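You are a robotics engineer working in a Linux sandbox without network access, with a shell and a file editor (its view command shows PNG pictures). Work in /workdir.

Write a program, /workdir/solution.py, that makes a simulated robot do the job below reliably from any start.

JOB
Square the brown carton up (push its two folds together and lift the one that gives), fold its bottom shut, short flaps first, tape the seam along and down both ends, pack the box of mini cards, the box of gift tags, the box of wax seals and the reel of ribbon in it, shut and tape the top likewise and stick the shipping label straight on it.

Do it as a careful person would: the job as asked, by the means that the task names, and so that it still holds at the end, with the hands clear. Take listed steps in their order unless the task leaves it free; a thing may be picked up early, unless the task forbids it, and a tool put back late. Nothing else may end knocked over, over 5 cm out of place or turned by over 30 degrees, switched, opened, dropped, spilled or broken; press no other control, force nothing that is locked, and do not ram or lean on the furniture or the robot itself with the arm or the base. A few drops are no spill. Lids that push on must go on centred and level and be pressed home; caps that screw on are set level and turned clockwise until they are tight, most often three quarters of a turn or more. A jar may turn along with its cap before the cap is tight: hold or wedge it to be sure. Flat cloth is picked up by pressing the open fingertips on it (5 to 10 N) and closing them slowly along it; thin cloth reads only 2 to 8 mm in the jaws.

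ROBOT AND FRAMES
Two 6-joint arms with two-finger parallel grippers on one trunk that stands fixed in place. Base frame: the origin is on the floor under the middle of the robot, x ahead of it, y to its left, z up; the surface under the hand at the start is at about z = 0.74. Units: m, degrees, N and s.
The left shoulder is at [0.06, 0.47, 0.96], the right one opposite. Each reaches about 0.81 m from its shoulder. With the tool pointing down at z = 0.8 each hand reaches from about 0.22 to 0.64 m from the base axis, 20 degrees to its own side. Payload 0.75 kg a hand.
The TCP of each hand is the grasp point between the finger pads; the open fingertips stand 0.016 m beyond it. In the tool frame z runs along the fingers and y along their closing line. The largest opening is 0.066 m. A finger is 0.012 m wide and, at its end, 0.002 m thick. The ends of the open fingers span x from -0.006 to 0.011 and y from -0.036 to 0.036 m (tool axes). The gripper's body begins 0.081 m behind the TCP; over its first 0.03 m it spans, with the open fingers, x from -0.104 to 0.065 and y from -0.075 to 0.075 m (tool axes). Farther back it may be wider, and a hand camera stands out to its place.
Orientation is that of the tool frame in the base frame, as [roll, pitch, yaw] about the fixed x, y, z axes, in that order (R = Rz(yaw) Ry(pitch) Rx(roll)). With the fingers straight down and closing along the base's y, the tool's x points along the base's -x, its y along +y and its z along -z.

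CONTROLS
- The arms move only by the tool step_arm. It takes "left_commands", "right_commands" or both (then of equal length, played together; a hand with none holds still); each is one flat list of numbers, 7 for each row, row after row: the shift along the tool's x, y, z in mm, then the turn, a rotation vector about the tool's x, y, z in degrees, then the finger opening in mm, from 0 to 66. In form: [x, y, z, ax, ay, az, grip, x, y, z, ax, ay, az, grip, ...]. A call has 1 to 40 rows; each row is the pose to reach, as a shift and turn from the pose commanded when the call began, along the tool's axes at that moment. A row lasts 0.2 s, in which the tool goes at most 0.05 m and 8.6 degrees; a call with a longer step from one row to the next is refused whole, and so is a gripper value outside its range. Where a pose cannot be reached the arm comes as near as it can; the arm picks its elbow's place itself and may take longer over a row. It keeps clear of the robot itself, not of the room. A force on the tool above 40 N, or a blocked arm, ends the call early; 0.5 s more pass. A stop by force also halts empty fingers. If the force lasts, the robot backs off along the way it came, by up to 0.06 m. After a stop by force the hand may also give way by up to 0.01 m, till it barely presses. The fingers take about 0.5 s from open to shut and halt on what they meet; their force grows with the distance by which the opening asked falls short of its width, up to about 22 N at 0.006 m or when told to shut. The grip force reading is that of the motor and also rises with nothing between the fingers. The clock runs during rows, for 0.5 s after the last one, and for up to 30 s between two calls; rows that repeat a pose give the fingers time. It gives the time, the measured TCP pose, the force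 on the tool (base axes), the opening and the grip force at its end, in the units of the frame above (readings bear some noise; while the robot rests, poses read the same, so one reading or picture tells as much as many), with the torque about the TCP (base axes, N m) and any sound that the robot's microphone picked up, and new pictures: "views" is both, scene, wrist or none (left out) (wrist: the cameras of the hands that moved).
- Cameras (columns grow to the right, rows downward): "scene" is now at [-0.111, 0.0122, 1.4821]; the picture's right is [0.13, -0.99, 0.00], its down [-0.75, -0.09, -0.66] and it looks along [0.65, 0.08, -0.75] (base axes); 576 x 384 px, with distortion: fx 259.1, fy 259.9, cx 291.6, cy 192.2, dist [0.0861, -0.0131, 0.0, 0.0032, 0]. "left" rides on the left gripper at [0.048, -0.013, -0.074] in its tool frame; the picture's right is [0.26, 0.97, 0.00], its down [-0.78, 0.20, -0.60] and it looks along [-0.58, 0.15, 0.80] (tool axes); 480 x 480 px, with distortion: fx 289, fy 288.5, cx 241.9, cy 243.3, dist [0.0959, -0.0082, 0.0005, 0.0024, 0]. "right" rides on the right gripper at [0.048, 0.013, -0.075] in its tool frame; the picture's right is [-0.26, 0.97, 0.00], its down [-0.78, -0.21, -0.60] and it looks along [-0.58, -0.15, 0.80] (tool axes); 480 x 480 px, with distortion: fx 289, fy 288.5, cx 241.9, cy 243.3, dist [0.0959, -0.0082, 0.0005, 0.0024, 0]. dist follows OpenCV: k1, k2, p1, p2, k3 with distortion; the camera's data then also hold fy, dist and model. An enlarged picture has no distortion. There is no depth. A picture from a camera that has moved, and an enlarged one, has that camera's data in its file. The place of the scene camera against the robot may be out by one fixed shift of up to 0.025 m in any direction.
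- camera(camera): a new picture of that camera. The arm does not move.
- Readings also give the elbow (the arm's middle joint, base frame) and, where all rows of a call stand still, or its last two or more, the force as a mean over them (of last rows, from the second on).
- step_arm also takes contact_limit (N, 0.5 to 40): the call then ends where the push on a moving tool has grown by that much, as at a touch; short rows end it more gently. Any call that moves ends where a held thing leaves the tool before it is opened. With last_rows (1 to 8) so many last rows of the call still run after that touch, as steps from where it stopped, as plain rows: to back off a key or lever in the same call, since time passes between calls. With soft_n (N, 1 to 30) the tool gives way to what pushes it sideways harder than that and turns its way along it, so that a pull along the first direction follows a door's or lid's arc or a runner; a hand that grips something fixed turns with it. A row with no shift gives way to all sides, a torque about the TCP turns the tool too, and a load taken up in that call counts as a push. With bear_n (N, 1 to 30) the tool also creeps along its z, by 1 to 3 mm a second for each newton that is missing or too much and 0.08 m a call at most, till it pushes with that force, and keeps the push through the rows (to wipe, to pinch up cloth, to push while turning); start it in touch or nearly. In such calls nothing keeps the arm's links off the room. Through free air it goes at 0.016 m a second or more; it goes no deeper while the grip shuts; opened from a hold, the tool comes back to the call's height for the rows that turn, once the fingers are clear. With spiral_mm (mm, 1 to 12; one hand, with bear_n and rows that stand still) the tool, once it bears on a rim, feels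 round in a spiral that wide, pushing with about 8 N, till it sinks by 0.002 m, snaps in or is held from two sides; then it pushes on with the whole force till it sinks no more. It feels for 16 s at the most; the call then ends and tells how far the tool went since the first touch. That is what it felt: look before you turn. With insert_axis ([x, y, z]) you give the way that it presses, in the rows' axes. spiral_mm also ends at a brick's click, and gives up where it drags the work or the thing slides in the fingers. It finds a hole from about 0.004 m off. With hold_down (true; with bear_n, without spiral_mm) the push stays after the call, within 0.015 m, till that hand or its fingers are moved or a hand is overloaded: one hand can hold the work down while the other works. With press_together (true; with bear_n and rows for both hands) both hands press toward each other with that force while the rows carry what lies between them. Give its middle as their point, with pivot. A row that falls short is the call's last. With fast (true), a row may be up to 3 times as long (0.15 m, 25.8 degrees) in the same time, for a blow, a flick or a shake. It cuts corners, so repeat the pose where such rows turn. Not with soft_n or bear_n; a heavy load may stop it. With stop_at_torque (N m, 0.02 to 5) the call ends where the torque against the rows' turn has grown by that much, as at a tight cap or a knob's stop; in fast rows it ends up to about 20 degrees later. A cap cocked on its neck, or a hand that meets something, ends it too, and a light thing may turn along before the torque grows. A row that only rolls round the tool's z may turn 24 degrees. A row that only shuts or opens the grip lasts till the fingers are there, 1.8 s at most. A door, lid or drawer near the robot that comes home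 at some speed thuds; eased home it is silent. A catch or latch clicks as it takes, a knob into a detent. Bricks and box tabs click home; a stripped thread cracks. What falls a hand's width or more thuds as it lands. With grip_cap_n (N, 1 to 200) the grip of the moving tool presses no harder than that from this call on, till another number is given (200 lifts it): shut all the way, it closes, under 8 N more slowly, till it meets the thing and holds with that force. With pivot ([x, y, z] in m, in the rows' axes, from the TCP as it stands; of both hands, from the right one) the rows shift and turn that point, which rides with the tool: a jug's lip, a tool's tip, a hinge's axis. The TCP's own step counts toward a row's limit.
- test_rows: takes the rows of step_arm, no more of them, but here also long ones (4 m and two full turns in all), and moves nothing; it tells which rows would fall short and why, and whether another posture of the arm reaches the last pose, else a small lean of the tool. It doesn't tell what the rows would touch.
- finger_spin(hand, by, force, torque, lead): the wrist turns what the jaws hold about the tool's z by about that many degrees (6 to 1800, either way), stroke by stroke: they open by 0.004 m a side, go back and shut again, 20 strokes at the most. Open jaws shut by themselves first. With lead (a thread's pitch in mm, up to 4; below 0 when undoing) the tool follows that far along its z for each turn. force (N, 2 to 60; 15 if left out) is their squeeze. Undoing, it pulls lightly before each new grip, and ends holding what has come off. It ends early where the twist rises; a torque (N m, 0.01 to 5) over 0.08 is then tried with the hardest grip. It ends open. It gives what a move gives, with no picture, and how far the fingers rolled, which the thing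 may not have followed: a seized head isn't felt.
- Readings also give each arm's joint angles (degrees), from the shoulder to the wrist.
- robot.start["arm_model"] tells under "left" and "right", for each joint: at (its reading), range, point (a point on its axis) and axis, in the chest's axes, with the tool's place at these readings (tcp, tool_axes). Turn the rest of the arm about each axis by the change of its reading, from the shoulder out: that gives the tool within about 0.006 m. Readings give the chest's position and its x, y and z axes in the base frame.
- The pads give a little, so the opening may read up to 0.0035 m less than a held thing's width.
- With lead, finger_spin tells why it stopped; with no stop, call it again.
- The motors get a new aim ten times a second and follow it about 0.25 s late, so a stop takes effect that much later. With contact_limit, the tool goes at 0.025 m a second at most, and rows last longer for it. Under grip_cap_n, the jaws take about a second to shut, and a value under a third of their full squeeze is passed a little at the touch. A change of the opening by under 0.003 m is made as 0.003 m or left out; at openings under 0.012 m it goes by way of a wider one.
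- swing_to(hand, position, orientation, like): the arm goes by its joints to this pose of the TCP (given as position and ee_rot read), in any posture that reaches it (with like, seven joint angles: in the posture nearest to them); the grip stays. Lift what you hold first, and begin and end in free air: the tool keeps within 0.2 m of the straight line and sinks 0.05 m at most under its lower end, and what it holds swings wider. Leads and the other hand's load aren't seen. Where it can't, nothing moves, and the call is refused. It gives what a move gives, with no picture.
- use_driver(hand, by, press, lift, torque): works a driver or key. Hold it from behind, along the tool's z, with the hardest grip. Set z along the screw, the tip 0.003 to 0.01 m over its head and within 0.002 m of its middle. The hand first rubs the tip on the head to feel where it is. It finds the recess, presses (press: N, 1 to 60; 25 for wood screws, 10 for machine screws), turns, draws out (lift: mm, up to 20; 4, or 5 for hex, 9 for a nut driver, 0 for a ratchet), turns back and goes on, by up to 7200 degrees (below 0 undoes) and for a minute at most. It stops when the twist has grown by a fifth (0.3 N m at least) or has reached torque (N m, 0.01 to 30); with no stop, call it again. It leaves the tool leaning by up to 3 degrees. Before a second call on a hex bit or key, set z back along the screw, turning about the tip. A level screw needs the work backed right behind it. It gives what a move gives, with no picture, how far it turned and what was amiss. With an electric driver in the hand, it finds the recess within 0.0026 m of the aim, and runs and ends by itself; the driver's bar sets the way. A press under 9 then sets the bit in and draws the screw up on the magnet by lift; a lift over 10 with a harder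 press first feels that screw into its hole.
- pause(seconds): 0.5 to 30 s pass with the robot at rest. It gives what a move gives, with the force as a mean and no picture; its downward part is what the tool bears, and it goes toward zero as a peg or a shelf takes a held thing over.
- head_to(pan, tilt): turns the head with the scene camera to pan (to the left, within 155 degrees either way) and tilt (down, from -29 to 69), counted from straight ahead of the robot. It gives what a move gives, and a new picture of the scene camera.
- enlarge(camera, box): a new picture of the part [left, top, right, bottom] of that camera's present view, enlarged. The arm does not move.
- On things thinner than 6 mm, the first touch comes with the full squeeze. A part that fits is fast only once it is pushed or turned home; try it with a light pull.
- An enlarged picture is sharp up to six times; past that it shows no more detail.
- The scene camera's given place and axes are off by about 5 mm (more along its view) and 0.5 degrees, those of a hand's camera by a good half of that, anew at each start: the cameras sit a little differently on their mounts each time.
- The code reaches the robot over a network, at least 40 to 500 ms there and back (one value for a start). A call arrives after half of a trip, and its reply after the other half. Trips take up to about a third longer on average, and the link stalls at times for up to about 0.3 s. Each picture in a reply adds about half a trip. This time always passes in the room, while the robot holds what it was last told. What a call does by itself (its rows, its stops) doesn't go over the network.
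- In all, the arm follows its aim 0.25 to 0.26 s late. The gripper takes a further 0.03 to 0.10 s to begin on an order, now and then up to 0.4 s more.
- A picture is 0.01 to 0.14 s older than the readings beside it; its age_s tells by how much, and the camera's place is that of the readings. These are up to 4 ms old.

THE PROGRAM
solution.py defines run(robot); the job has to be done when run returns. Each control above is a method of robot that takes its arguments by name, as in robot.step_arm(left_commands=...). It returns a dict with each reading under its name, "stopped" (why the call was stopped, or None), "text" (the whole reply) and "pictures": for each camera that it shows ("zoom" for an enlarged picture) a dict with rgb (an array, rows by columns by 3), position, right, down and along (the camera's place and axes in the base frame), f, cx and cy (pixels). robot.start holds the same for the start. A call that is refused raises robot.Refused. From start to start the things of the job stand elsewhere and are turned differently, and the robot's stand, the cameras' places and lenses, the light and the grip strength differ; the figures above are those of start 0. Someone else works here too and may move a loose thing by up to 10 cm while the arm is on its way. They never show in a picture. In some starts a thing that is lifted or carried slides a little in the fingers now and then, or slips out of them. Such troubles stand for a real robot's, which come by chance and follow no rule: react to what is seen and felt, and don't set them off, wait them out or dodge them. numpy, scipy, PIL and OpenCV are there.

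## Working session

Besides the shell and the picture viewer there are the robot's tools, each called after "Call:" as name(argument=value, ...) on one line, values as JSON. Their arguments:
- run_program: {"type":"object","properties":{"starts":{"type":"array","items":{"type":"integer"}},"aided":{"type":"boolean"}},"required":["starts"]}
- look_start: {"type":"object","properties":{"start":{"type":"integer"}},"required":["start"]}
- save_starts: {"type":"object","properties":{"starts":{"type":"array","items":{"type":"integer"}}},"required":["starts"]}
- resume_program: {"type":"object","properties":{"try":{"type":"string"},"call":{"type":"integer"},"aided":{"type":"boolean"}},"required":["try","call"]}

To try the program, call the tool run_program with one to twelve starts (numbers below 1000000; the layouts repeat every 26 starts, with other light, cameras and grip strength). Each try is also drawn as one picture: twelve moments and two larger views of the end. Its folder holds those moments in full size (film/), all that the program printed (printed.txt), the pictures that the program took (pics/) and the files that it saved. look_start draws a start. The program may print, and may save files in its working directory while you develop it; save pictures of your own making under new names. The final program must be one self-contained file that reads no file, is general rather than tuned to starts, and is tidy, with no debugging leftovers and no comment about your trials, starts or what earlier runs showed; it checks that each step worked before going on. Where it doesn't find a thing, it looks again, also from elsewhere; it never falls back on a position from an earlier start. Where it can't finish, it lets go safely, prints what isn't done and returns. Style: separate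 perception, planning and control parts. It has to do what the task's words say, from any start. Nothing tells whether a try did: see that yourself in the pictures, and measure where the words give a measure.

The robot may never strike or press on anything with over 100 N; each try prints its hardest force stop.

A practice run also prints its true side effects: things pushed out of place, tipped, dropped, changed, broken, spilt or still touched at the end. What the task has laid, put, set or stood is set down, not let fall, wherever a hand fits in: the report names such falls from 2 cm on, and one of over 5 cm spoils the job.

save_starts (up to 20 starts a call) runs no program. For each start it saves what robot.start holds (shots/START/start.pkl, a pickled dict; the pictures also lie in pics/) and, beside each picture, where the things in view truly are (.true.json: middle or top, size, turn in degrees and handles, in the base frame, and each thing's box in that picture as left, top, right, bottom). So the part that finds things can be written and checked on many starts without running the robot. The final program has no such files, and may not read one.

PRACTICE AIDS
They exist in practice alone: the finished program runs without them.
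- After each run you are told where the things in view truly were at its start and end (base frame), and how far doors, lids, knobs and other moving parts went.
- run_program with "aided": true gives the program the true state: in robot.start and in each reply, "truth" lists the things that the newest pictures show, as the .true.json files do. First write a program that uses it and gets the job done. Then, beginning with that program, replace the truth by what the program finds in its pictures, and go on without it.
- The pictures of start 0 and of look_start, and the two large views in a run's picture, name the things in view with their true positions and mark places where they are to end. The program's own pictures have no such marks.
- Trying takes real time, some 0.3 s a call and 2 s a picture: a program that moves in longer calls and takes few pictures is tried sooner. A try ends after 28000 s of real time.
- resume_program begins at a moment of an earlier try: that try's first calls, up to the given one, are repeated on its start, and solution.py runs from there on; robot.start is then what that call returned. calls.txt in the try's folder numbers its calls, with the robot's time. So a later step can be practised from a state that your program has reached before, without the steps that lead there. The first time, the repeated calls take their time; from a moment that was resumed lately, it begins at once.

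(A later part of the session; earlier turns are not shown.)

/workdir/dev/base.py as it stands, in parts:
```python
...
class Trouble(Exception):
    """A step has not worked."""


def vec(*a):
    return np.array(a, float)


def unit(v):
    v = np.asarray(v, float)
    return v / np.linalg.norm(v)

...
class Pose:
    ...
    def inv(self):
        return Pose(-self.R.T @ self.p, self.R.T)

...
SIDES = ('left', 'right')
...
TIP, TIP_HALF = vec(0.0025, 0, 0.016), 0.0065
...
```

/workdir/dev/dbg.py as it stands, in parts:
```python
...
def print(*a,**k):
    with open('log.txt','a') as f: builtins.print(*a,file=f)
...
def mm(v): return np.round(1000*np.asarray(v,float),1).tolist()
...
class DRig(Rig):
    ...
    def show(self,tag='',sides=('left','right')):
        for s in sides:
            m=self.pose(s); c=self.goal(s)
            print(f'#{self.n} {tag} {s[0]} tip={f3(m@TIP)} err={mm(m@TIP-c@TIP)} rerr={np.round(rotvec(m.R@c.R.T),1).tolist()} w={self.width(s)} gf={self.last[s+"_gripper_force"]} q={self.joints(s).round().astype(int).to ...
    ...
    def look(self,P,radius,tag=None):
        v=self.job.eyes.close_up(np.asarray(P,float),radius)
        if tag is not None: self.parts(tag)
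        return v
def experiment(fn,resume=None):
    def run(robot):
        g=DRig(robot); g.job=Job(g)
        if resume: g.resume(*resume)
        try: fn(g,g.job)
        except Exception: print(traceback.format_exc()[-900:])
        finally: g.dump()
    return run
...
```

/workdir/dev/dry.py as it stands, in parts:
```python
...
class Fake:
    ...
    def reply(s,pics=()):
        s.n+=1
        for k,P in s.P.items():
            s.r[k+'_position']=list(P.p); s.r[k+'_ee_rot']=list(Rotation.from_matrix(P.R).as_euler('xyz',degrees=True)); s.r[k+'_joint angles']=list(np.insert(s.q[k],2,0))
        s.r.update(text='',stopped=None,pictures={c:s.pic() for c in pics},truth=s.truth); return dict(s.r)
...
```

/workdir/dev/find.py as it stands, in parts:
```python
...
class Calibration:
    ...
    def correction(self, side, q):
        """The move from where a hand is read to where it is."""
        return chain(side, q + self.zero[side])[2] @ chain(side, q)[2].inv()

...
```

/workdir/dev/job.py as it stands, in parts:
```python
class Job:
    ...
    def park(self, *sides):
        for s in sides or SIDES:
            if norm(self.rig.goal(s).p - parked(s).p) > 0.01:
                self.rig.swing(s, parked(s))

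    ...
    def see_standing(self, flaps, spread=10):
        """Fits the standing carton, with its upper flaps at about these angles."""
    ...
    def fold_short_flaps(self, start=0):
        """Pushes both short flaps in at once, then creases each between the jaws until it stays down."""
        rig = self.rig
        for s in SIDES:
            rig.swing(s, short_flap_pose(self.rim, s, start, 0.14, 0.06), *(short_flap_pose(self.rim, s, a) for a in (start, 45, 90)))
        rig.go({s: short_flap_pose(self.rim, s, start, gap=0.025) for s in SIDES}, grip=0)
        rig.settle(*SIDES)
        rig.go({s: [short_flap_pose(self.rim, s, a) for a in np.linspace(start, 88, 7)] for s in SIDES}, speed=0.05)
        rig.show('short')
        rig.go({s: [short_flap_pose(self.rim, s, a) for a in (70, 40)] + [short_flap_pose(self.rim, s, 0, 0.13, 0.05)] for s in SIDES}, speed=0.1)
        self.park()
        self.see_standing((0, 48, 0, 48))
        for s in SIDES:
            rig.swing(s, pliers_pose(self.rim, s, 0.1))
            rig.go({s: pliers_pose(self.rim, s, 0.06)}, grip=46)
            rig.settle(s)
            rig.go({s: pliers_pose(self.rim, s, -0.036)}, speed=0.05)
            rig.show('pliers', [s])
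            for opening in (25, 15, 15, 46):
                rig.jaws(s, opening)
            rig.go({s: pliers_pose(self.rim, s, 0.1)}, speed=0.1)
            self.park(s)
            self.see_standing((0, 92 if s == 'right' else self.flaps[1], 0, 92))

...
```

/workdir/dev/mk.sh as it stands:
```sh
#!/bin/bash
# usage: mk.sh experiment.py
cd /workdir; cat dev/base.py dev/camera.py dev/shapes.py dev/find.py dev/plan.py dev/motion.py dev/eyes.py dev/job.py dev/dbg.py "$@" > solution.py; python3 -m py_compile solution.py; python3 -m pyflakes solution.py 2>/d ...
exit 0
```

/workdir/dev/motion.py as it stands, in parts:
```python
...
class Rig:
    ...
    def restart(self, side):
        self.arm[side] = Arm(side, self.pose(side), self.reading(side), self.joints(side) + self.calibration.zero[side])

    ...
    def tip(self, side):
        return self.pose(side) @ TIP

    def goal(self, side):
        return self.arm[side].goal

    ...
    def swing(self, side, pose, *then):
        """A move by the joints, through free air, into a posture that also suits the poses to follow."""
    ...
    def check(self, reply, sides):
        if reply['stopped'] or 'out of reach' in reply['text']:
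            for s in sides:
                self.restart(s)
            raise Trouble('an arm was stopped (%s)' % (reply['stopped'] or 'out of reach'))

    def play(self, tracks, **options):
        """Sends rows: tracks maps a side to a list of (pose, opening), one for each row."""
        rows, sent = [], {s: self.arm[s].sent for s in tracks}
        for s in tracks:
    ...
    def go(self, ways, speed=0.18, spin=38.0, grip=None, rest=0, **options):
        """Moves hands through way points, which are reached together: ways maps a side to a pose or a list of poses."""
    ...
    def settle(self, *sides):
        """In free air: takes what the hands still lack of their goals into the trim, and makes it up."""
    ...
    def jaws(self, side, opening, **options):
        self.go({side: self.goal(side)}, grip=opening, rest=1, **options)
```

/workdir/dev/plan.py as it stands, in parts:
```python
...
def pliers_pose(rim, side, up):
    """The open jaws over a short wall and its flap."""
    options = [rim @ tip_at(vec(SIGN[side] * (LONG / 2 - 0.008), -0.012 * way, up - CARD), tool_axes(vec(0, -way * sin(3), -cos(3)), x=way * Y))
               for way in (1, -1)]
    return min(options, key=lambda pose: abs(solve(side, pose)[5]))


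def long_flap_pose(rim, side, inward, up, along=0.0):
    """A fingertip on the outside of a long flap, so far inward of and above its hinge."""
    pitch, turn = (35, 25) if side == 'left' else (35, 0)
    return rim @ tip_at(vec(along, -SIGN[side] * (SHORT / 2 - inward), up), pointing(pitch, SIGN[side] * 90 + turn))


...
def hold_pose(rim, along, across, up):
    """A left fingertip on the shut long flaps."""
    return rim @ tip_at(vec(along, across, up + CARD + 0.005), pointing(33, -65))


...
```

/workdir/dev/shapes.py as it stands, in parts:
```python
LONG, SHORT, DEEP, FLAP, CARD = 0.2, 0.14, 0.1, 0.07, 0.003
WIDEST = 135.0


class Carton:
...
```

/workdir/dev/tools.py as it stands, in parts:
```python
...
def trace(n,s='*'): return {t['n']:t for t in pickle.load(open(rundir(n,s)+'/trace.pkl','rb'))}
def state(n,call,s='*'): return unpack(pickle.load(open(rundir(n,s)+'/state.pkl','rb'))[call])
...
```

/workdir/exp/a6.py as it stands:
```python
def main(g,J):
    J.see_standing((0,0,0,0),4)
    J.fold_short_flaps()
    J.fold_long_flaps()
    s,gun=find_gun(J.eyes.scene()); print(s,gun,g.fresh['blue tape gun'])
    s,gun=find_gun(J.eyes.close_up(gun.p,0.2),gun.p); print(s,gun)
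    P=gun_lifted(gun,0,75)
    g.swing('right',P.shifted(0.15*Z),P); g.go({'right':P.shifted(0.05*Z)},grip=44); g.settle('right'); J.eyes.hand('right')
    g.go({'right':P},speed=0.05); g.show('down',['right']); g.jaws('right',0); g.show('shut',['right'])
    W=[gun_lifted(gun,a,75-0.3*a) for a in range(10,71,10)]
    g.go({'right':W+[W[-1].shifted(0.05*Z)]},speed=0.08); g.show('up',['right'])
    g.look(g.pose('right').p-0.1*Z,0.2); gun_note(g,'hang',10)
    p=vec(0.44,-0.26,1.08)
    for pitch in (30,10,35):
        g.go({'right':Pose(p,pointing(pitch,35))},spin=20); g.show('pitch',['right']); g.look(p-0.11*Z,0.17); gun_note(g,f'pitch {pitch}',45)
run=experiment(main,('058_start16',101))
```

```bash
cd /workdir && cat dev/clear.py dev/tools.py dev/mm.py dev/lg.sh dev/geo.py; ls; ls runs | tail -20; ls exp
```

```text
exec(open('/workdir/dev/tools.py').read())
def box_pts(P,half,step=0.006):
    ax=[np.linspace(-h,h,max(2,int(np.ceil(2*h/step))+1)) for h in half]
    G=np.stack(np.meshgrid(*ax,indexing='ij'),-1).reshape(-1,3)
    return P@G[(np.abs(np.abs(G)-half)<1e-9).any(1)]
def hand_boxes(side):
    sy=-0.013 if side=='left' else 0.013
    return dict(rail=(Pose(vec(0.004,0,-0.092)),vec(0.026,0.075,0.011)),
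      plate=(Pose(vec(-0.004,0,-0.095)),vec(0.033,0.045,0.012)),
      motor=(Pose(vec(-0.006,0,-0.15)),vec(0.03,0.028,0.05)),
      d405=(Pose(vec(-0.0874,0,-0.115),rot(Y,25)),vec(0.021,0.021,0.0115)),
      mount=(Pose(vec(-0.055,0,-0.13)),vec(0.025,0.012,0.008)),
      cube=(Pose(vec(0.052,sy,-0.08),rot(Y,-36)),vec(0.009,0.009,0.009)))
def finger_pts(op):
    out=[]
    for z in np.arange(0.016,-0.081,-0.005):
        t=(0.016-z)/0.097; x0,x1=-0.004-0.024*t,0.009+0.01*t; th=0.002+0.024*t
        for s in (1,-1):
            out+=[(x,s*(op/2+y),z) for x in np.linspace(x0,x1,4) for y in (0,th)]
    return np.array(out)
_H={}
def hand_pts(side,op):
    k=(side,round(op,3))
    if k not in _H:
        d={n:box_pts(*b) for n,b in hand_boxes(side).items()}; f=finger_pts(op)
        d['tip']=f[f[:,2]>-0.012]; d['finger']=f[f[:,2]<=-0.012]; _H[k]=d
    return _H[k]

NAMES=[k+w for k in ('wall','bot','top') for w in ('F','R','B','L')]
def face_dist(faces,pts):
    c,u,v=faces.transpose(1,0,2); n=np.cross(u,v); n/=norm(n)[:,None]
    d=pts[:,None]-c; a=np.clip((d*u).sum(-1)/(u*u).sum(-1),0,1); b=np.clip((d*v).sum(-1)/(v*v).sum(-1),0,1)
    return norm(d-a[...,None]*u-b[...,None]*v).min(0)
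def gap(side,T,op,faces,skip=('tip',),ignore=()):
    o=[(round(1000*d),n,NAMES[i]) for n,p in hand_pts(side,op/1000).items() if n not in skip for i,d in enumerate(face_dist(faces,T@p)) if (n,NAMES[i]) not in ignore]
    return min(o)
def allpts(side,T,op): return T@np.vstack(list(hand_pts(side,op/1000).values()))
def deck(side,T,op,x=0.2,z=0.835):
    P=allpts(side,T,op); return round(1000*np.hypot(np.maximum(P[:,0]-x,0),np.maximum(P[:,2]-z,0)).min())
def floor(side,T,op,skip=('tip','finger')):
    return round(1000*(min((T@p)[:,2].min() for n,p in hand_pts(side,op/1000).items() if n not in skip)-TABLE))
def path(side,poses):
    m,q=posture(side,poses); Q=[]
    for P in poses: q=solve(side,P,q); Q.append(q)
    return f'{m:.0f}/{np.abs(np.array(Q)[:,4]).min():.0f}/{1000*(STRETCH-max(norm(reach_of(side,P)) for P in poses)):.0f}'
def hands(TL,TR,opl=0,opr=0):
    from scipy.spatial import cKDTree
    return round(1000*cKDTree(allpts('left',TL,opl)).query(allpts('right',TR,opr))[0].min())
import sys,json,pickle,glob
exec(''.join(open('/workdir/dev/'+f+'.py').read() for f in ('base','camera','shapes','find','plan','motion','eyes','job','dbg')))
print=builtins.print
def load_png(path):
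    d=json.load(open(path[:-4]+'.json')); d['rgb']=cv2.imread(path)[...,::-1]; return View(d)
def rundir(n,s='*'): return sorted(glob.glob(f'/workdir/runs/{n:03d}_start{s}'))[0]
def trace(n,s='*'): return {t['n']:t for t in pickle.load(open(rundir(n,s)+'/trace.pkl','rb'))}
def state(n,call,s='*'): return unpack(pickle.load(open(rundir(n,s)+'/state.pkl','rb'))[call])
def load(n,call,s='*'):
    """calibrated view of that call"""
    t=trace(n,s)[call]; cam=list(t['pics'])[0]; d=dict(t['pics'][cam]); d['rgb']=cv2.imread(f'{rundir(n,s)}/pic/{call:03d}_{cam}.png')[...,::-1]; st=state(n,call,s)
    v=View(d,st['eyes']['white'] if cam=='zoom' else None); name=cam if cam in SIDES else 'scene'
    v.pose=st['rig']['calibration'].camera(name,v.pose,np.delete(np.array(st['rig']['last'][name+'_joint angles'],float),2) if name in SIDES else None); v.truth=truth_of(t['reply']); return v
def rectify(v,O,ex,ey,xr,yr,res=0.0004,grid=0.01):
    xs=np.arange(xr[0],xr[1],res); ys=np.arange(yr[1],yr[0],-res)
    P=O+xs[None,:,None]*ex+ys[:,None,None]*ey
    uv=v.project(P).astype(np.float32)
    im=cv2.remap(np.ascontiguousarray(v.rgb),uv[...,0],uv[...,1],cv2.INTER_CUBIC)
    if grid:
        for gx in np.arange(np.ceil(xr[0]/grid),xr[1]/grid):
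            for gy in np.arange(np.ceil(yr[0]/grid),yr[1]/grid):
                u,w=int(round((gx*grid-xr[0])/res)),int(round((yr[1]-gy*grid)/res))
                big=gx%5==0 and gy%5==0
                cv2.circle(im,(u,w),2 if big else 0,(255,0,0) if big else (0,255,0),-1)
                if big: cv2.putText(im,f'{int(gx)},{int(gy)}',(u+2,w-2),0,0.35,(255,0,0))
    return im
def out(im,name='m'): cv2.imwrite(f'/workdir/out/{name}.png',np.ascontiguousarray(im[...,::-1]))
def draw(v,faces,im=None,col=(0,255,0),reach=0.004,k=1):
    im=np.ascontiguousarray(v.rgb).copy() if im is None else im
    if k!=1 and im.shape==v.rgb.shape: im=cv2.resize(im,None,fx=k,fy=k,interpolation=cv2.INTER_CUBIC)
    use,n,px,w,sc=match_edges(v,faces,reach); P=v.project(rim(faces)[0][use])
    for a,b,ww in zip(P,px,w):
        cv2.circle(im,tuple(np.round((a+.5)*k*4-2).astype(int)),5,col if ww>0.2 else (255,0,0),-1,cv2.LINE_AA,2)
    return im
def dots(v,pts,im=None,col=(0,255,0)):
    im=np.ascontiguousarray(v.rgb).copy() if im is None else im
    for a in v.project(np.reshape(pts,(-1,3))): cv2.circle(im,tuple(np.round(a*4).clip(-1e5,1e5).astype(int)),5,col,-1,cv2.LINE_AA,2)
    return im
def sheet(ims,cols,name='m',size=None):
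    size=size or ims[0].shape[1::-1]; ims=[cv2.resize(i,size,interpolation=cv2.INTER_AREA) for i in ims]; ims+=[0*ims[0]]*(-len(ims)%cols)
    out(np.vstack([np.hstack(ims[i:i+cols]) for i in range(0,len(ims),cols)]),name)
def layout(s):
    T={}
    for f in glob.glob(f'/workdir/shots/{s}/pics/*.true.json'): T.update({x['name']:x for x in json.load(open(f))['things']})
    return T
#!/usr/bin/env python3
"""mm.py cols scale run item... : montage of pictures of a run (items: call numbers or globs)"""
import sys,glob,os
sys.path.insert(0,'/workdir/dev')
from PIL import Image, ImageDraw
cols=int(sys.argv[1]); sc=float(sys.argv[2]); run=sys.argv[3]
d=sorted(glob.glob('/workdir/runs/*'))[-1] if run=='-' else glob.glob(f'/workdir/runs/{int(run):03d}_*')[0]
ps=[]
allp=sorted(glob.glob(d+'/pic/*.png'))
for it in sys.argv[4:]:
    if it.isdigit(): ps+=sorted(glob.glob(f'{d}/pic/{int(it):03d}_*.png'))
    elif it[0]=='L': ps+=allp[-int(it[1:]):]
    elif '-' in it and it.replace('-','').isdigit():
        a,b=map(int,it.split('-')); ps+=[p for p in allp if a<=int(os.path.basename(p).split('_')[0])<=b]
    else: ps+=sorted(glob.glob(f'{d}/{it}'))
if not ps: print("no pictures"); sys.exit()
ims=[Image.open(p).convert('RGB') for p in ps]
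h=int(384*sc); w=int(576*sc)
if all(i.width==i.height for i in ims): w=h=int(480*sc)
ims=[i.resize((min(w,int(i.width*h/i.height)),min(h,int(i.height*w/i.width))),Image.LANCZOS) for i in ims]
M=Image.new('RGB',(w*cols,h*((len(ims)+cols-1)//cols)))
for k,i in enumerate(ims):
    M.paste(i,((k%cols)*w,(k//cols)*h)); ImageDraw.Draw(M).text(((k%cols)*w+3,(k//cols)*h+3),os.path.basename(ps[k]),fill=(255,0,0))
M.save('/workdir/out/m.png'); print(d,len(ims),M.size)
#!/bin/bash
n=$(ls /workdir/runs | tail -1 | cut -c1-3); [ -n "$1" ] && n=$(printf %03d $1)
for d in /workdir/runs/${n}_start${2:-*}; do echo "== $d"; grep -v '^calibration' $d/log.txt | cut -c1-260; done
# offline geometry: gripper as boxes / points, carton as boxes
import itertools
def box_pts(P,half,step=0.006):
    ax=[np.linspace(-h,h,max(2,int(np.ceil(2*h/step))+1)) for h in half]
    G=np.stack(np.meshgrid(*ax,indexing='ij'),-1).reshape(-1,3)
    return P@G[(np.abs(np.abs(G)-half)<1e-9).any(1)]
def hand_boxes(side):
    sy=-0.013 if side=='left' else 0.013
    return dict(rail=(Pose(vec(0.004,0,-0.092)),vec(0.026,0.075,0.011)),
      plate=(Pose(vec(-0.004,0,-0.095)),vec(0.033,0.045,0.012)),
      motor=(Pose(vec(-0.006,0,-0.15)),vec(0.03,0.028,0.05)),
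      d405=(Pose(vec(-0.0874,0,-0.115),rot(Y,25)),vec(0.021,0.021,0.0115)),
      mount=(Pose(vec(-0.055,0,-0.13)),vec(0.025,0.012,0.008)),
      cube=(Pose(vec(0.052,sy,-0.08),rot(Y,-36)),vec(0.009,0.009,0.009)))
def finger_pts(op):
    out=[]
    for z in np.arange(0.016,-0.081,-0.005):
        t=(0.016-z)/0.097; x0,x1=-0.004-0.024*t,0.009+0.01*t; th=0.002+0.024*t
        for s in (1,-1):
            out+=[(x,s*(op/2+y),z) for x in np.linspace(x0,x1,4) for y in (0,th)]
    return np.array(out)
_H={}
def hand_pts(side,op):
    k=(side,round(op,3))
    if k not in _H:
        d={n:box_pts(*b) for n,b in hand_boxes(side).items()}; f=finger_pts(op)
        d['tip']=f[f[:,2]>-0.012]; d['finger']=f[f[:,2]<=-0.012]; _H[k]=d
    return _H[k]
def box_dist(P,half,pts):
    q=np.abs(P.inv()@pts)-half
def carton_boxes(C,short=(0,0),long=(0,0)):
    """C: centre of the body, z up, x along the seam; flaps on the upper side"""
    B={'body':(C,vec(0.103,0.073,0.05))}
    for i,s in enumerate((-1,1)):
        B[f'short{s}']=(C@Pose(vec(s*0.1,0,0.047),rot(Y,-s*short[i]))@Pose(0.035*Z),vec(0.0015,0.067,0.035))
        B[f'long{s}']=(C@Pose(vec(0,s*0.0715,0.051),rot(X,s*long[i]))@Pose(0.035*Z),vec(0.1,0.0015,0.035))
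    return B
def clearance(side,T,op,boxes,skip=('tip',)):
    return min((box_dist(*b,T@p).min(),n,m) for n,p in hand_pts(side,op).items() if n not in skip for m,b in boxes.items())
def hand_gap(TL,TR,opl=0,opr=0):
    from scipy.spatial import cKDTree
    a=TL@np.vstack(list(hand_pts('left',opl).values())); b=TR@np.vstack(list(hand_pts('right',opr).values()))
    return cKDTree(a).query(b)[0].min()
def margin(side,T):
    """(reach margin in m, joint margin in degrees) of the best posture"""
    d=0.6059-np.linalg.norm(T.p-HAND*T.R[:,2]-SHOULDER[side]); best=-99
    for fl in (False,True):
        q=solve(side,T,fl)
        if q is not None: best=max(best,np.minimum(q-LIMITS[:,0],LIMITS[:,1]-q).min())
    return d,best
TIP=vec(0.0025,0,0.016)
def tipat(side,p,pitch,az,roll=0):
    R=rot(Z,az)@rot(Y,90+pitch)@rot(Z,roll); return Pose(p-R@TIP,R)
ROLLER=vec(0.1415,-0.0505,0.0)
def gun_pose(roller,m_az,beta):
    m=heading(m_az); b=np.radians(beta); x=-(Z*np.cos(b)+m*np.sin(b)); z=np.cross(Z,m)
    R=np.column_stack([x,np.cross(z,x),z]); return Pose(roller-R@ROLLER,R)
def grip_on_gun(psi,x=-0.102):
    a=np.radians(psi); return Pose(vec(x,-0.019,0),tool_axes(vec(np.cos(a),0,np.sin(a)),y=Y))
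_a=np.radians(np.arange(0,360,10))
GUN=np.vstack([box_pts(Pose(vec(-0.089,-0.019,0)),vec(0.065,0.011,0.016),0.01)]+[np.column_stack([c[0]+r*np.cos(_a),c[1]+r*np.sin(_a),0*_a+z]) for c,r in (((0.036,0.0075),0.055),(ROLLER,0.012)) for z in (-0.029,0,0.026)])
def arm_line(side,T):
    """points and radii along the links"""
    q=solve(side,T); e,w,_=chain(side,q); s=np.linspace(0,1,12)[:,None]
    return np.vstack([SHOULDER[side]+s*(e-SHOULDER[side]),e+s*(w-e),w+s[:5]*2.75*(T.p-0.13*T.R[:,2]-w)]),0.04
def arm_gap(TL,TR,opl=0,opr=22,extra=None):
    from scipy.spatial import cKDTree
    a=TL@np.vstack(list(hand_pts('left',opl/1000).values()))[::3]; b=TR@np.vstack(list(hand_pts('right',opr/1000).values()))[::3]
    if extra is not None: b=np.vstack([b,extra])
    la,r=arm_line('left',TL); lb,_=arm_line('right',TR); ta=cKDTree(a); tl=cKDTree(la)
    return min(ta.query(b)[0].min(),ta.query(lb)[0].min()-r,tl.query(b)[0].min()-r,tl.query(lb)[0].min()-2*r)
__pycache__
dev
exp
out
pics
runs
shots
solution.py
start0
044_start9
045_start0
045_start23
045_start6
045_start7
046_start0
047_start6
048_start16
048_start9
049_start9
050_start9
051_start9
052_start9
053_start9
054_start9
055_start9
056_start12
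056_start16
057_start16
058_start16
a1.py
a2.py
a3.py
a4.py
a5.py
a6.py
c1.py
e1.py
e10.py
e11.py
e12.py
e13.py
e14.py
e15.py
e16.py
e17.py
e18.py
e19.py
e2.py
e20.py
e21.py
e22.py
e23.py
e24.py
e25.py
e26.py
e27.py
e28.py
e29.py
e3.py
e30.py
e4.py
e5.py
e6.py
e7.py
e8.py
e9.py
```

```bash
cd /workdir && sed -i 's/pointing(pitch,35))},spin=20/pointing(pitch,60))},spin=20/' exp/a6.py && dev/mk.sh exp/a6.py && ls start0 start0/pics && cat start0/*.txt 2>/dev/null | head -60
```

```text
start0:
pics

start0/pics:
000_left.json
000_left.png
000_right.json
000_right.png
000_scene.json
000_scene.png
```

Call:
resume_program(try="058_start16", call=101, aided=true)

```text
start 16: the program ran to its end; ended at 210 s after 30 calls; force stops 0; side effects: order right is still touched; order right bottom is still touched; picture: runs/059_start16/film.png
truly, at the start (base frame, m): brown carton middle [0.44, 0.0, 0.741], turned -90.0 degrees; box of mini cards middle [0.299, 0.243, 0.757], turned -88.0 degrees; brown carton inside top [0.395, 0.0, 0.813], turned -90.0 degrees; box of gift tags middle [0.345, 0.384, 0.754], turned -103.0 degrees; box of wax seals middle [0.606, 0.231, 0.755], turned -131.0 degrees; reel of ribbon middle [0.492, 0.278, 0.754], turned -41.0 degrees; shipping label middle [0.648, -0.27, 0.815], turned -90.0 degrees; brown carton back bottom flap middle [0.355, -0.14, 0.75], turned to 0.0 degrees (shut 90.0, open 0.0); brown carton front bottom flap middle [0.355, 0.0, 0.741], turned to 0.0 degrees (shut 90.0, open 0.0); brown carton back wall middle [0.44, -0.14, 0.75], turned to 178.0 degrees (shut 90.0, open 0.0); brown carton left bottom flap middle [0.358, 0.03, 0.747], turned to 0.0 degrees (shut 90.0, open 0.0); brown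 carton left wall middle [0.44, 0.03, 0.747], turned to 2.0 degrees (shut 90.0, open 0.0); brown carton back top flap middle [0.525, -0.14, 0.75], turned to 0.0 degrees (shut 90.0, open 0.0); brown carton front top flap middle [0.525, 0.0, 0.741], turned to 0.0 degrees (shut 90.0, open 0.0); brown carton left top flap middle [0.522, 0.03, 0.747], turned to 0.0 degrees (shut 90.0, open 0.0); blue tape gun middle [0.474, -0.416, 0.769], turned 10.0 degrees
truly, at the end (base frame, m): brown carton middle [0.286, -0.09, 0.86], turned -47.0 degrees; box of mini cards middle [0.299, 0.243, 0.757], turned -88.0 degrees; brown carton inside top [0.338, -0.041, 0.905], turned -47.0 degrees; box of gift tags middle [0.345, 0.384, 0.754], turned -103.0 degrees; box of wax seals middle [0.606, 0.231, 0.755], turned -131.0 degrees; reel of ribbon middle [0.492, 0.278, 0.754], turned -41.0 degrees; shipping label middle [0.648, -0.27, 0.815], turned -90.0 degrees; brown carton right bottom flap middle [0.402, -0.108, 0.873], turned to 161.7 degrees (shut 90.0, open 0.0); brown carton right wall middle [0.409, -0.116, 0.86], turned to 88.1 degrees (shut 90.0, open 0.0); brown carton right top flap middle [0.409, -0.117, 0.778], turned to -0.0 degrees (shut 90.0, open 0.0); brown carton back wall middle [0.393, 0.005, 0.86], turned to 91.9 degrees (shut 90.0, open 0.0); brown carton back bottom flap middle [0.394, 0.005, 0.946], turned to -0.5 degrees (shut 90.0, open 0.0); brown carton front bottom flap middle [0.286, -0.09, 0.946], turned to 0.3 degrees (shut 90.0, open 0.0); brown carton back top flap middle [0.393, 0.005, 0.775], turned to 0.3 degrees (shut 90.0, open 0.0); brown carton left bottom flap middle [0.294, 0.005, 0.907], turned to 89.9 degrees (shut 90.0, open 0.0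); brown carton front top flap middle [0.286, -0.089, 0.775], turned to 1.0 degrees (shut 90.0, open 0.0)
truly, parts that move: brown carton back bottom flap turns from 90 (shut) to 0 (open) degrees: 0 at the start, -9.8 to 0.3 on the way, -0.5 at the end; brown carton front bottom flap turns from 90 (shut) to 0 (open) degrees: 0 at the start, 0 to 0.3 on the way, 0.3 at the end; brown carton back wall turns from 90 (shut) to 0 (open) degrees: 178 at the start, 89.5 to 178 on the way, 91.9 at the end; brown carton left bottom flap turns from 90 (shut) to 0 (open) degrees: 0 at the start, 0 to 160.9 on the way, 89.9 at the end; brown carton left wall turns from 90 (shut) to 0 (open) degrees: 2 at the start, 2 to 90.5 on the way, 88.8 at the end; brown carton back top flap turns from 90 (shut) to 0 (open) degrees: 0 at the start, 0 to 0.5 on the way, 0.3 at the end; brown carton front top flap turns from 90 (shut) to 0 (open) degrees: 0 at the start, 0 to 1.4 on the way, 1 at the end; brown carton left top flap turns from 90 (shut) to 0 (open) degrees: 0 at the start, 0 to 0 on the way, -0 at the end
```

```bash
cd /workdir && dev/lg.sh
```

```text
== /workdir/runs/059_start16
#102 standing [0.3603, -0.0408] [-49.9, 90.5, 0.6, 0.7, 0.7, 0.1] 0.84 TRUE 0.3509 -0.0464 -50.3 88.8
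#108 short l tip=[0.3295, -0.0073, 0.9099] err=[0.2, -3.4, 2.5] rerr=[-0.4, -0.6, -0.3] w=0.0 gf=25.5 q=[66, 18, 115, 54, -17, -44]
#108 short r tip=[0.3898, -0.0794, 0.9128] err=[-1.6, -1.8, 5.5] rerr=[0.3, -0.0, 0.1] w=0.0 gf=25.8 q=[30, 40, 75, 54, 88, -115]
#112 standing [0.3597, -0.0441] [-48.7, 92.1, -0.0, 47.1, -0.4, 44.6] 0.89 TRUE 0.3517 -0.0501 -49.5 88.3 lb=47.0 rb=45.7
#118 pliers l tip=[0.2884, 0.0188, 0.8762] err=[-1.6, 1.7, 4.7] rerr=[-0.3, -0.4, -0.1] w=0.0458 gf=0.5 q=[63, 33, 74, 4, 72, -78]
#125 standing [0.3528, -0.034] [-49.0, 91.2, 0.3, 47.5, -0.1, 93.6] 0.83 TRUE 0.3443 -0.0397 -49.5 88.8 rb=45.5
#129 pliers r tip=[0.4205, -0.0945, 0.8758] err=[-1.8, 1.0, 4.3] rerr=[0.6, -0.6, 0.1] w=0.0458 gf=0.1 q=[46, 35, 72, -4, 73, 7]
  #131 step_arm stopped=stopped in row 2 (right hand): the held thing left the tool; the commanded pose is now the []
~~~~^^^^^^^^^^^^^^^^^^^^^^^^^^^^^^^^^^^^^^^^^^^^^^^^^^^^^^^^^^
  File "solution.py", line 768, in go
    self.play({s: [(w[i].toward(w[i + 1], t), self.grip[s] if grip is None else grip) for i, t in stops]
    ~~~~~~~~~^^^^^^^^^^^^^^^^^^^^^^^^^^^^^^^^^^^^^^^^^^^^^^^^^^^^^^^^^^^^^^^^^^^^^^^^^^^^^^^^^^^^^^^^^^^
               for s, w in ways.items()}, **options)
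               ^^^^^^^^^^^^^^^^^^^^^^^^^^^^^^^^^^^^^
  File "solution.py", line 1042, in play
    return super().play(tracks,**o)
           ~~~~~~~~~~~~^^^^^^^^^^^^
  File "solution.py", line 755, in play
    self.check(reply, tracks)
    ~~~~~~~~~~^^^^^^^^^^^^^^^
  File "solution.py", line 733, in check
    raise Trouble('an arm was stopped (%s)' % (reply['stopped'] or 'out of reach'))
<run_path>.Trouble: an arm was stopped (stopped in row 2 (right hand): the held thing left the tool; the commanded pose is now the measured one)

wall 65 s, sim 210.1 calls 131
```

```bash
cd /workdir && python3 - <<'E'
import re
p='dev/base.py'; s=open(p).read()
s=s.replace('''    """A step has not worked."""
''','''    """A step has not worked."""


class Stopped(Trouble):
    """An arm has not got to the end of its move."""


class Slipped(Stopped):
    """What a hand held has left it."""
''')
open(p,'w').write(s)
p='dev/motion.py'; s=open(p).read()
s=s.replace('''            for s in sides:
                self.restart(s)
            raise Trouble('an arm was stopped (%s)' % (reply['stopped'] or 'out of reach'))
''','''            for s in sides:
                trim = self.arm[s].trim
                self.restart(s)
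                self.arm[s].trim = trim
            why = reply['stopped'] or 'out of reach'
            raise (Slipped if 'left the tool' in why else Stopped)('an arm was stopped: ' + why.split(';')[0])
''')
s=s.replace('''        self.go({side: self.goal(side)}, grip=opening, rest=1, **options)
''','''        goal = self.goal(side)
        for _ in range(3):
            with contextlib.suppress(Slipped):
                return self.go({side: goal}, grip=opening, rest=1, **options)
''')
open(p,'w').write(s)
p='dev/base.py'; s=open(p).read()
s=s.replace('import itertools\n','import contextlib\nimport itertools\n'); open(p,'w').write(s)
p='dev/job.py'; s=open(p).read()
s=s.replace('''        for s in SIDES:
            rig.swing(s, pliers_pose(self.rim, s, 0.1))
            rig.go({s: pliers_pose(self.rim, s, 0.06)}, grip=46)
            rig.settle(s)
            rig.go({s: pliers_pose(self.rim, s, -0.036)}, speed=0.05)
            rig.show('pliers', [s])
            for opening in (25, 15, 15, 46):
                rig.jaws(s, opening)
            rig.go({s: pliers_pose(self.rim, s, 0.1)}, speed=0.1)
            self.park(s)
            self.see_standing((0, 92 if s == 'right' else self.flaps[1], 0, 92))
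''','''        for s in SIDES:
            self.crease(s)

    def crease(self, side):
        rig = self.rig
        rig.swing(side, pliers_pose(self.rim, side, 0.1))
        rig.go({side: pliers_pose(self.rim, side, 0.06)}, grip=46)
        rig.settle(side)
        rig.go({side: pliers_pose(self.rim, side, -0.036)}, speed=0.05)
        rig.show('pliers', [side])
        for opening in (25, 15, 15, 46):
            rig.jaws(side, opening)
        rig.go({side: pliers_pose(self.rim, side, 0.1)}, speed=0.1)
        self.park(side)
        self.flaps[SHORT_FLAP[side]] = 92
        self.see_standing(self.flaps)
''')
open(p,'w').write(s)
p='dev/shapes.py'; s=open(p).read()
s=s.replace("WIDEST = 135.0\n","WIDEST = 135.0\nSHORT_FLAP, LONG_FLAP = {'left': 3, 'right': 1}, {'left': 0, 'right': 2}\n"); open(p,'w').write(s)
p='exp/a6.py'; s=open(p).read()
s=s.replace('''    J.see_standing((0,0,0,0),4)
    J.fold_short_flaps()
''','''    J.see_standing((0,47,0,92),4)
    J.crease('right')
''').replace("('058_start16',101)","('059_start16',125)")
open(p,'w').write(s)
E
dev/mk.sh exp/a6.py
```

```text
(no output)
```

Call:
resume_program(try="059_start16", call=125, aided=true)

```text
start 16: the program ran to its end; ended at 243 s after 32 calls; force stops 0; side effects: order back bottom is still touched; picture: runs/060_start16/film.png
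truly, at the start (base frame, m): brown carton middle [0.44, 0.0, 0.741], turned -90.0 degrees; box of mini cards middle [0.299, 0.243, 0.757], turned -88.0 degrees; brown carton inside top [0.395, 0.0, 0.813], turned -90.0 degrees; box of gift tags middle [0.345, 0.384, 0.754], turned -103.0 degrees; box of wax seals middle [0.606, 0.231, 0.755], turned -131.0 degrees; reel of ribbon middle [0.492, 0.278, 0.754], turned -41.0 degrees; shipping label middle [0.648, -0.27, 0.815], turned -90.0 degrees; brown carton back bottom flap middle [0.355, -0.14, 0.75], turned to 0.0 degrees (shut 90.0, open 0.0); brown carton front bottom flap middle [0.355, 0.0, 0.741], turned to 0.0 degrees (shut 90.0, open 0.0); brown carton back wall middle [0.44, -0.14, 0.75], turned to 178.0 degrees (shut 90.0, open 0.0); brown carton left bottom flap middle [0.358, 0.03, 0.747], turned to 0.0 degrees (shut 90.0, open 0.0); brown carton left wall middle [0.44, 0.03, 0.747], turned to 2.0 degrees (shut 90.0, open 0.0); brown carton back top flap middle [0.525, -0.14, 0.75], turned to 0.0 degrees (shut 90.0, open 0.0); brown carton front top flap middle [0.525, 0.0, 0.741], turned to 0.0 degrees (shut 90.0, open 0.0); brown carton left top flap middle [0.522, 0.03, 0.747], turned to 0.0 degrees (shut 90.0, open 0.0); blue tape gun middle [0.474, -0.416, 0.769], turned 10.0 degrees
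truly, at the end (base frame, m): brown carton middle [0.288, -0.105, 0.86], turned -53.0 degrees; box of mini cards middle [0.299, 0.243, 0.757], turned -88.0 degrees; box of gift tags middle [0.345, 0.384, 0.754], turned -103.0 degrees; box of wax seals middle [0.606, 0.231, 0.755], turned -131.0 degrees; reel of ribbon middle [0.492, 0.278, 0.754], turned -41.0 degrees; shipping label middle [0.648, -0.27, 0.815], turned -90.0 degrees; brown carton back bottom flap middle [0.378, -0.045, 0.91], turned to 90.3 degrees (shut 90.0, open 0.0); brown carton front bottom flap middle [0.31, -0.088, 0.933], turned to 49.6 degrees (shut 90.0, open 0.0); brown carton right bottom flap middle [0.389, -0.116, 0.906], turned to 91.9 degrees (shut 90.0, open 0.0); brown carton left bottom flap middle [0.306, -0.012, 0.907], turned to 90.0 degrees (shut 90.0, open 0.0); brown carton back wall middle [0.406, -0.023, 0.86], turned to 92.7 degrees (shut 90.0, open 0.0); brown carton right wall middle [0.409, -0.145, 0.86], turned to 87.3 degrees (shut 90.0, open 0.0); brown carton left wall middle [0.286, 0.017, 0.86], turned to 87.3 degrees (shut 90.0, open 0.0); brown carton back top flap middle [0.405, -0.024, 0.775], turned to 3.3 degrees (shut 90.0, open 0.0); brown carton front top flap middle [0.29, -0.104, 0.775], turned to 2.4 degrees (shut 90.0, open 0.0); brown carton right top flap middle [0.409, -0.145, 0.778], turned to -0.0 degrees (shut 90.0, open 0.0)
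truly, parts that move: brown carton back bottom flap turns from 90 (shut) to 0 (open) degrees: 0 at the start, -0.5 to 90.3 on the way, 90.3 at the end; brown carton front bottom flap turns from 90 (shut) to 0 (open) degrees: 0 at the start, 0 to 90.4 on the way, 49.6 at the end; brown carton back wall turns from 90 (shut) to 0 (open) degrees: 178 at the start, 90.8 to 178 on the way, 92.7 at the end; brown carton left bottom flap turns from 90 (shut) to 0 (open) degrees: 0 at the start, 0 to 160.9 on the way, 90 at the end; brown carton left wall turns from 90 (shut) to 0 (open) degrees: 2 at the start, 2 to 89.2 on the way, 87.3 at the end; brown carton back top flap turns from 90 (shut) to 0 (open) degrees: 0 at the start, -0.9 to 3.3 on the way, 3.3 at the end; brown carton front top flap turns from 90 (shut) to 0 (open) degrees: 0 at the start, 0 to 9 on the way, 2.4 at the end; brown carton left top flap turns from 90 (shut) to 0 (open) degrees: 0 at the start, 0 to 0 on the way, -0 at the end
```

```bash
cd /workdir && dev/lg.sh; tail -3 runs/059_start16/calls.txt
```

```text
== /workdir/runs/060_start16
#126 standing [0.3526, -0.034] [-48.9, 91.2, -0.0, 47.4, -0.2, 91.9] 0.8 TRUE 0.3443 -0.0397 -49.5 88.8 rb=45.5
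#132 pliers r tip=[0.421, -0.0947, 0.876] err=[-1.1, 0.7, 4.5] rerr=[0.2, -0.4, 0.0] w=0.0458 gf=0.3 q=[46, 35, 71, -4, 74, 7]
  #134 step_arm stopped=stopped in row 2 (right hand): the held thing left the tool; the commanded pose is now the []
#140 standing [0.3601, -0.0422] [-46.5, 91.6, 0.3, 91.1, -0.2, 94.5] 0.84 TRUE 0.3507 -0.0478 -47.0 88.3 rb=92.0
#147 (0.012, 0.052) l tip=[0.41, 0.0041, 0.9587] err=[7.8, 6.3, -3.8] rerr=[0.6, -0.0, 0.2] w=0.0 gf=24.6 q=[37, 36, 70, 58, 68, -95]
#147 (0.012, 0.052) r tip=[0.3173, -0.0818, 0.9631] err=[-0.7, 0.2, 0.6] rerr=[0.3, -0.1, -0.4] w=0.0 gf=23.9 q=[64, -1, 127, -89, 19, 99]
#148 (0.03, 0.046) l tip=[0.4006, -0.0067, 0.9547] err=[11.4, 8.0, -1.8] rerr=[0.5, -0.2, 0.8] w=0.0 gf=23.6 q=[38, 35, 72, 59, 66, -95]
#148 (0.03, 0.046) r tip=[0.3299, -0.0692, 0.9564] err=[-1.2, 0.5, -0.1] rerr=[0.0, -0.1, -0.2] w=0.0 gf=24.0 q=[63, 2, 124, -91, 19, 100]
#149 (0.04, 0.036) l tip=[0.3927, -0.0142, 0.9475] err=[10.9, 7.3, 1.0] rerr=[-0.2, -0.4, 0.9] w=0.0 gf=24.3 q=[40, 35, 74, 60, 64, -96]
#149 (0.04, 0.036) r tip=[0.338, -0.0614, 0.9476] err=[-0.3, 1.4, 1.1] rerr=[0.1, -0.1, -0.2] w=0.0 gf=23.9 q=[63, 5, 123, -95, 18, 105]
#150 (0.043, 0.02) l tip=[0.385, -0.0218, 0.9377] err=[5.3, 1.8, 7.2] rerr=[-0.6, -0.1, 0.5] w=0.0 gf=24.6 q=[41, 36, 74, 62, 63, -98]
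#150 (0.043, 0.02) r tip=[0.3413, -0.0588, 0.9367] err=[0.8, 1.9, 6.2] rerr=[0.7, -0.4, 0.2] w=0.0 gf=23.8 q=[62, 7, 123, -107, 18, 116]
#151 (0.043, 0.002) l tip=[0.3804, -0.0251, 0.9194] err=[0.7, -1.5, 6.9] rerr=[-0.6, 0.1, -0.1] w=0.0 gf=24.6 q=[41, 38, 75, 63, 62, -100]
#151 (0.043, 0.002) r tip=[0.3428, -0.0596, 0.9176] err=[2.3, 1.2, 5.1] rerr=[0.6, -0.1, -0.2] w=0.0 gf=23.9 q=[62, 10, 124, -117, 19, 127]
#152 folded carton [0.298, -0.095, 0.86] -46.0 90 Bb=87.0 bw=92.8 fb=90.2 ft=2.8 lb=89.9 lw=87.2 rb=92.0 rw=87.2
#155 bridge l tip=[0.3706, -0.0658, 0.9161] err=[-0.9, -0.0, 2.6] rerr=[-0.3, 0.3, -0.1] w=0.0 gf=24.4 q=[45, 42, 69, 64, 60, -97]
#156 bridge carton [0.288, -0.105, 0.86] -53.0 90 Bb=90.3 Bt=3.3 bw=92.7 fb=49.6 ft=2.4 lb=90.0 lw=87.3 rb=91.9 rw=87.3
Traceback (most recent call last):
  File "solution.py", line 1079, in run
    try: fn(g,g.job)
         ~~^^^^^^^^^
  File "solution.py", line 1122, in main
    s,gun=find_gun(J.eyes.scene()); print(s,gun,g.fresh['blue tape gun'])
                                                ~~~~~~~^^^^^^^^^^^^^^^^^
KeyError: 'blue tape gun'

wall 65 s, sim 242.9 calls 157
129 207.2 s step_arm
130 208.5 s step_arm
131 210.1 s step_arm
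```

```bash
cd /workdir && python3 dev/mm.py 2 1.2 - 140 152 156 157
```

```text
/workdir/runs/060_start16 4 (1382, 920)
```

View /workdir/out/m.png

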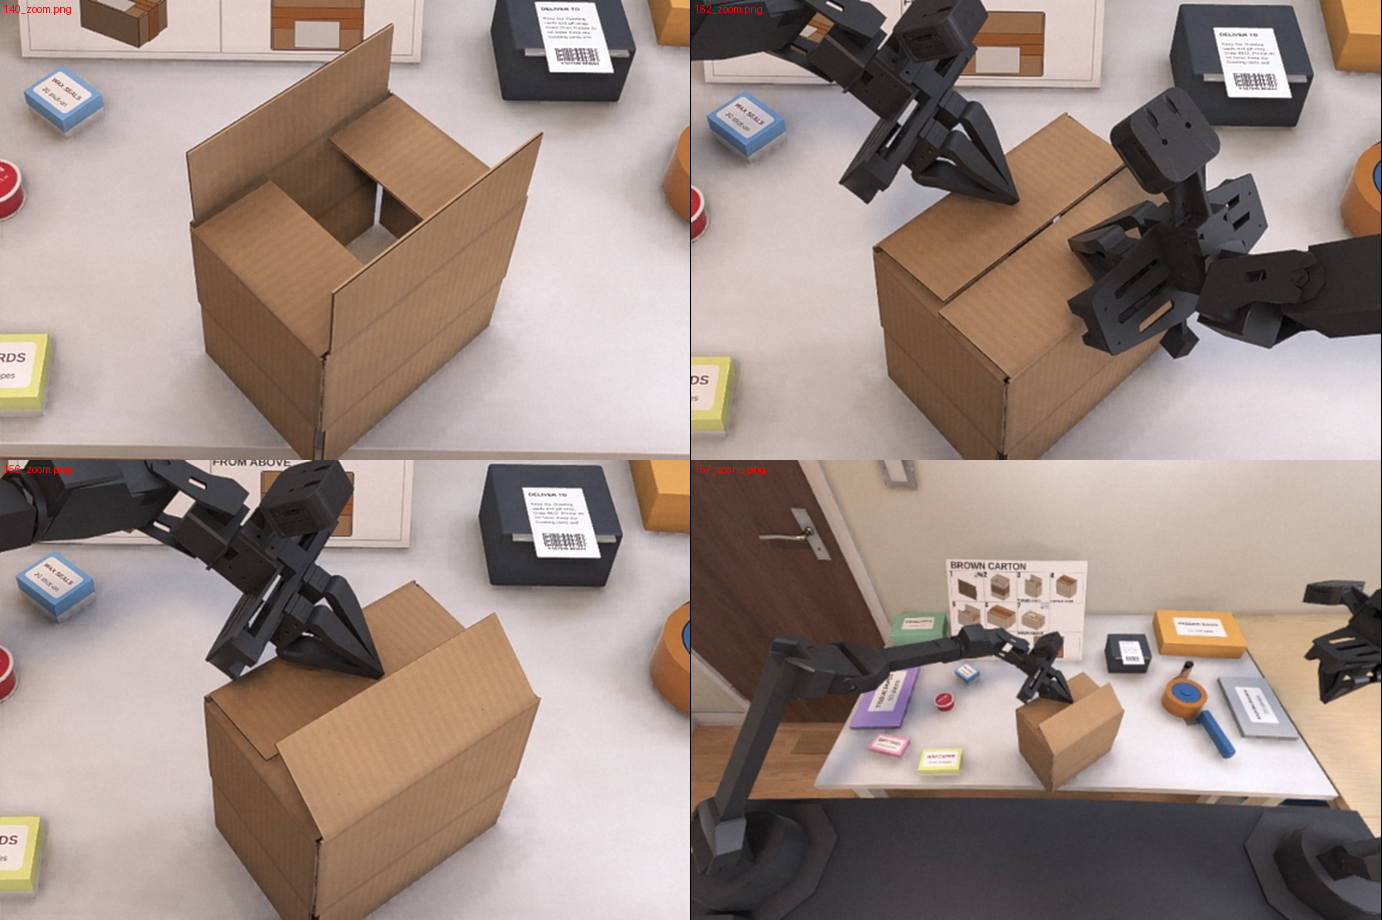

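```bash
cd /workdir && cat > /tmp/t.py <<'E'
exec(open('/workdir/dev/clear.py').read())
T=trace(60); rim_=state(60,141)['job']['rim']
for n in range(143,156):
    st=state(60,n); r=T[n]['reply']; cal=st['rig']['calibration']
    if 'left_position' not in r: continue
    o=[]
    for s in SIDES:
        P=cal.correction(s,np.delete(np.array(r[s+'_joint angles'],float),2))@Pose(r[s+'_position'],Rotation.from_euler('xyz',r[s+'_ee_rot'],degrees=True).as_matrix())
        o+=[mm(rim_.inv()@(P@TIP)),(rim_.R.T@np.array(r[s+'_force'])).round(1)]
    print(n,T[n]['name'],*o)
E
python3 /tmp/t.py
```

```text
143 step_arm [-2.1, 91.0, 43.5] [1.7 1.  4.4] [0.5, -92.1, 46.7] [-1.8  0.6  5. ]
144 step_arm [-2.4, 89.7, 45.7] [21.3  6.  -2. ] [0.4, -91.5, 45.5] [-0.9  0.5 -6. ]
145 step_arm [2.3, 89.9, 55.8] [-2.7 -1.3 -6.9] [-0.4, -90.0, 55.6] [-1.1  0.  -7.3]
146 step_arm [0.9, 90.0, 54.9] [ 1.8 -0.6 -1.2] [0.3, -88.4, 54.3] [ 6.1 -7.5  0.6]
147 step_arm [0.8, 68.0, 48.2] [20.5  8.4 -1.1] [-0.7, -58.4, 52.6] [  2.2 -14.9   2.5]
148 step_arm [2.1, 53.8, 44.2] [19.9  8.3 -1.3] [-1.2, -40.5, 45.9] [  2.4 -17.1   2.1]
149 step_arm [2.2, 42.9, 37.0] [2.  6.  7.2] [-1.2, -29.2, 37.1] [  1.4 -17.6   4.2]
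150 step_arm [2.3, 32.1, 27.2] [3.7 3.1 9.1] [-0.8, -25.1, 26.2] [-1.8  0.7  7.7]
151 step_arm [1.6, 26.5, 8.9] [1.9 1.5 9. ] [0.7, -24.6, 7.1] [0.4 2.9 7.5]
153 step_arm [24.5, -7.3, 8.0] [2.3 0.7 8.7] [1.4, -24.5, 5.7] [1.  1.7 8. ]
154 step_arm [24.3, -8.3, 5.7] [0.2 0.4 7.1] [-0.6, -128.3, 100.1] [-3.8 11.6 -0.7]
155 swing_to [24.4, -8.7, 5.6] [-0.4  0.8  7. ] [198.1, -341.7, 171.1] [-0.6  2.  -7.7]
```

```bash
cd /workdir && cat > exp/a7.py <<'E'
def rel(g,J,tag):
    g.look(J.rim.p,0.11,tag); print('   ',*[mm(J.rim.inv()@g.tip(s)) for s in SIDES])
def main(g,J):
    rim=J.rim
    for a in ((0.005,0.027,0.012),(0.015,0.01,0.012),(0.025,-0.012,0.012),(0.025,-0.012,-0.005)):
        g.go({'left':hold_pose(rim,*a)},speed=0.05); rel(g,J,str(a))
    g.go({'right':long_flap_pose(rim,'right',0.04,0.025)},speed=0.1); rel(g,J,'right up')
run=experiment(main,('060_start16',152))
E
dev/mk.sh exp/a7.py
```

```text
(no output)
```

Call:
resume_program(try="060_start16", call=152, aided=true)

```text
start 16: the program ran to its end; ended at 241 s after 10 calls; force stops 0; side effects: order back bottom is still touched; order front bottom is still touched; picture: runs/061_start16/film.png
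truly, at the start (base frame, m): brown carton middle [0.44, 0.0, 0.741], turned -90.0 degrees; box of mini cards middle [0.299, 0.243, 0.757], turned -88.0 degrees; brown carton inside top [0.395, 0.0, 0.813], turned -90.0 degrees; box of gift tags middle [0.345, 0.384, 0.754], turned -103.0 degrees; box of wax seals middle [0.606, 0.231, 0.755], turned -131.0 degrees; reel of ribbon middle [0.492, 0.278, 0.754], turned -41.0 degrees; shipping label middle [0.648, -0.27, 0.815], turned -90.0 degrees; brown carton back bottom flap middle [0.355, -0.14, 0.75], turned to 0.0 degrees (shut 90.0, open 0.0); brown carton front bottom flap middle [0.355, 0.0, 0.741], turned to 0.0 degrees (shut 90.0, open 0.0); brown carton back wall middle [0.44, -0.14, 0.75], turned to 178.0 degrees (shut 90.0, open 0.0); brown carton left bottom flap middle [0.358, 0.03, 0.747], turned to 0.0 degrees (shut 90.0, open 0.0); brown carton left wall middle [0.44, 0.03, 0.747], turned to 2.0 degrees (shut 90.0, open 0.0); brown carton back top flap middle [0.525, -0.14, 0.75], turned to 0.0 degrees (shut 90.0, open 0.0); brown carton front top flap middle [0.525, 0.0, 0.741], turned to 0.0 degrees (shut 90.0, open 0.0); brown carton left top flap middle [0.522, 0.03, 0.747], turned to 0.0 degrees (shut 90.0, open 0.0); blue tape gun middle [0.474, -0.416, 0.769], turned 10.0 degrees
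truly, at the end (base frame, m): brown carton middle [0.288, -0.105, 0.86], turned -54.0 degrees; box of mini cards middle [0.299, 0.243, 0.757], turned -88.0 degrees; brown carton inside top [0.346, -0.063, 0.905], turned -54.0 degrees; box of gift tags middle [0.345, 0.384, 0.754], turned -103.0 degrees; box of wax seals middle [0.606, 0.231, 0.755], turned -131.0 degrees; reel of ribbon middle [0.492, 0.278, 0.754], turned -41.0 degrees; shipping label middle [0.648, -0.27, 0.815], turned -90.0 degrees; brown carton back bottom flap middle [0.379, -0.047, 0.91], turned to 90.3 degrees (shut 90.0, open 0.0); brown carton front bottom flap middle [0.315, -0.085, 0.923], turned to 69.2 degrees (shut 90.0, open 0.0); brown carton right bottom flap middle [0.388, -0.118, 0.906], turned to 91.9 degrees (shut 90.0, open 0.0); brown carton left bottom flap middle [0.308, -0.013, 0.907], turned to 90.0 degrees (shut 90.0, open 0.0); brown carton back wall middle [0.408, -0.026, 0.86], turned to 92.7 degrees (shut 90.0, open 0.0); brown carton right wall middle [0.408, -0.148, 0.86], turned to 87.3 degrees (shut 90.0, open 0.0); brown carton left wall middle [0.288, 0.017, 0.86], turned to 87.3 degrees (shut 90.0, open 0.0); brown carton back top flap middle [0.405, -0.028, 0.775], turned to 5.0 degrees (shut 90.0, open 0.0); brown carton front top flap middle [0.29, -0.104, 0.775], turned to 2.8 degrees (shut 90.0, open 0.0)
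truly, parts that move: brown carton back bottom flap turns from 90 (shut) to 0 (open) degrees: 0 at the start, -0.5 to 90.3 on the way, 90.3 at the end; brown carton front bottom flap turns from 90 (shut) to 0 (open) degrees: 0 at the start, 0 to 90.4 on the way, 69.2 at the end; brown carton back wall turns from 90 (shut) to 0 (open) degrees: 178 at the start, 91.2 to 178 on the way, 92.7 at the end; brown carton left bottom flap turns from 90 (shut) to 0 (open) degrees: 0 at the start, 0 to 90.4 on the way, 90 at the end; brown carton left wall turns from 90 (shut) to 0 (open) degrees: 2 at the start, 2 to 88.8 on the way, 87.3 at the end; brown carton back top flap turns from 90 (shut) to 0 (open) degrees: 0 at the start, -0.9 to 5 on the way, 5 at the end; brown carton front top flap turns from 90 (shut) to 0 (open) degrees: 0 at the start, 0 to 11.5 on the way, 2.8 at the end; brown carton left top flap turns from 90 (shut) to 0 (open) degrees: 0 at the start, 0 to 0 on the way, -0 at the end
```

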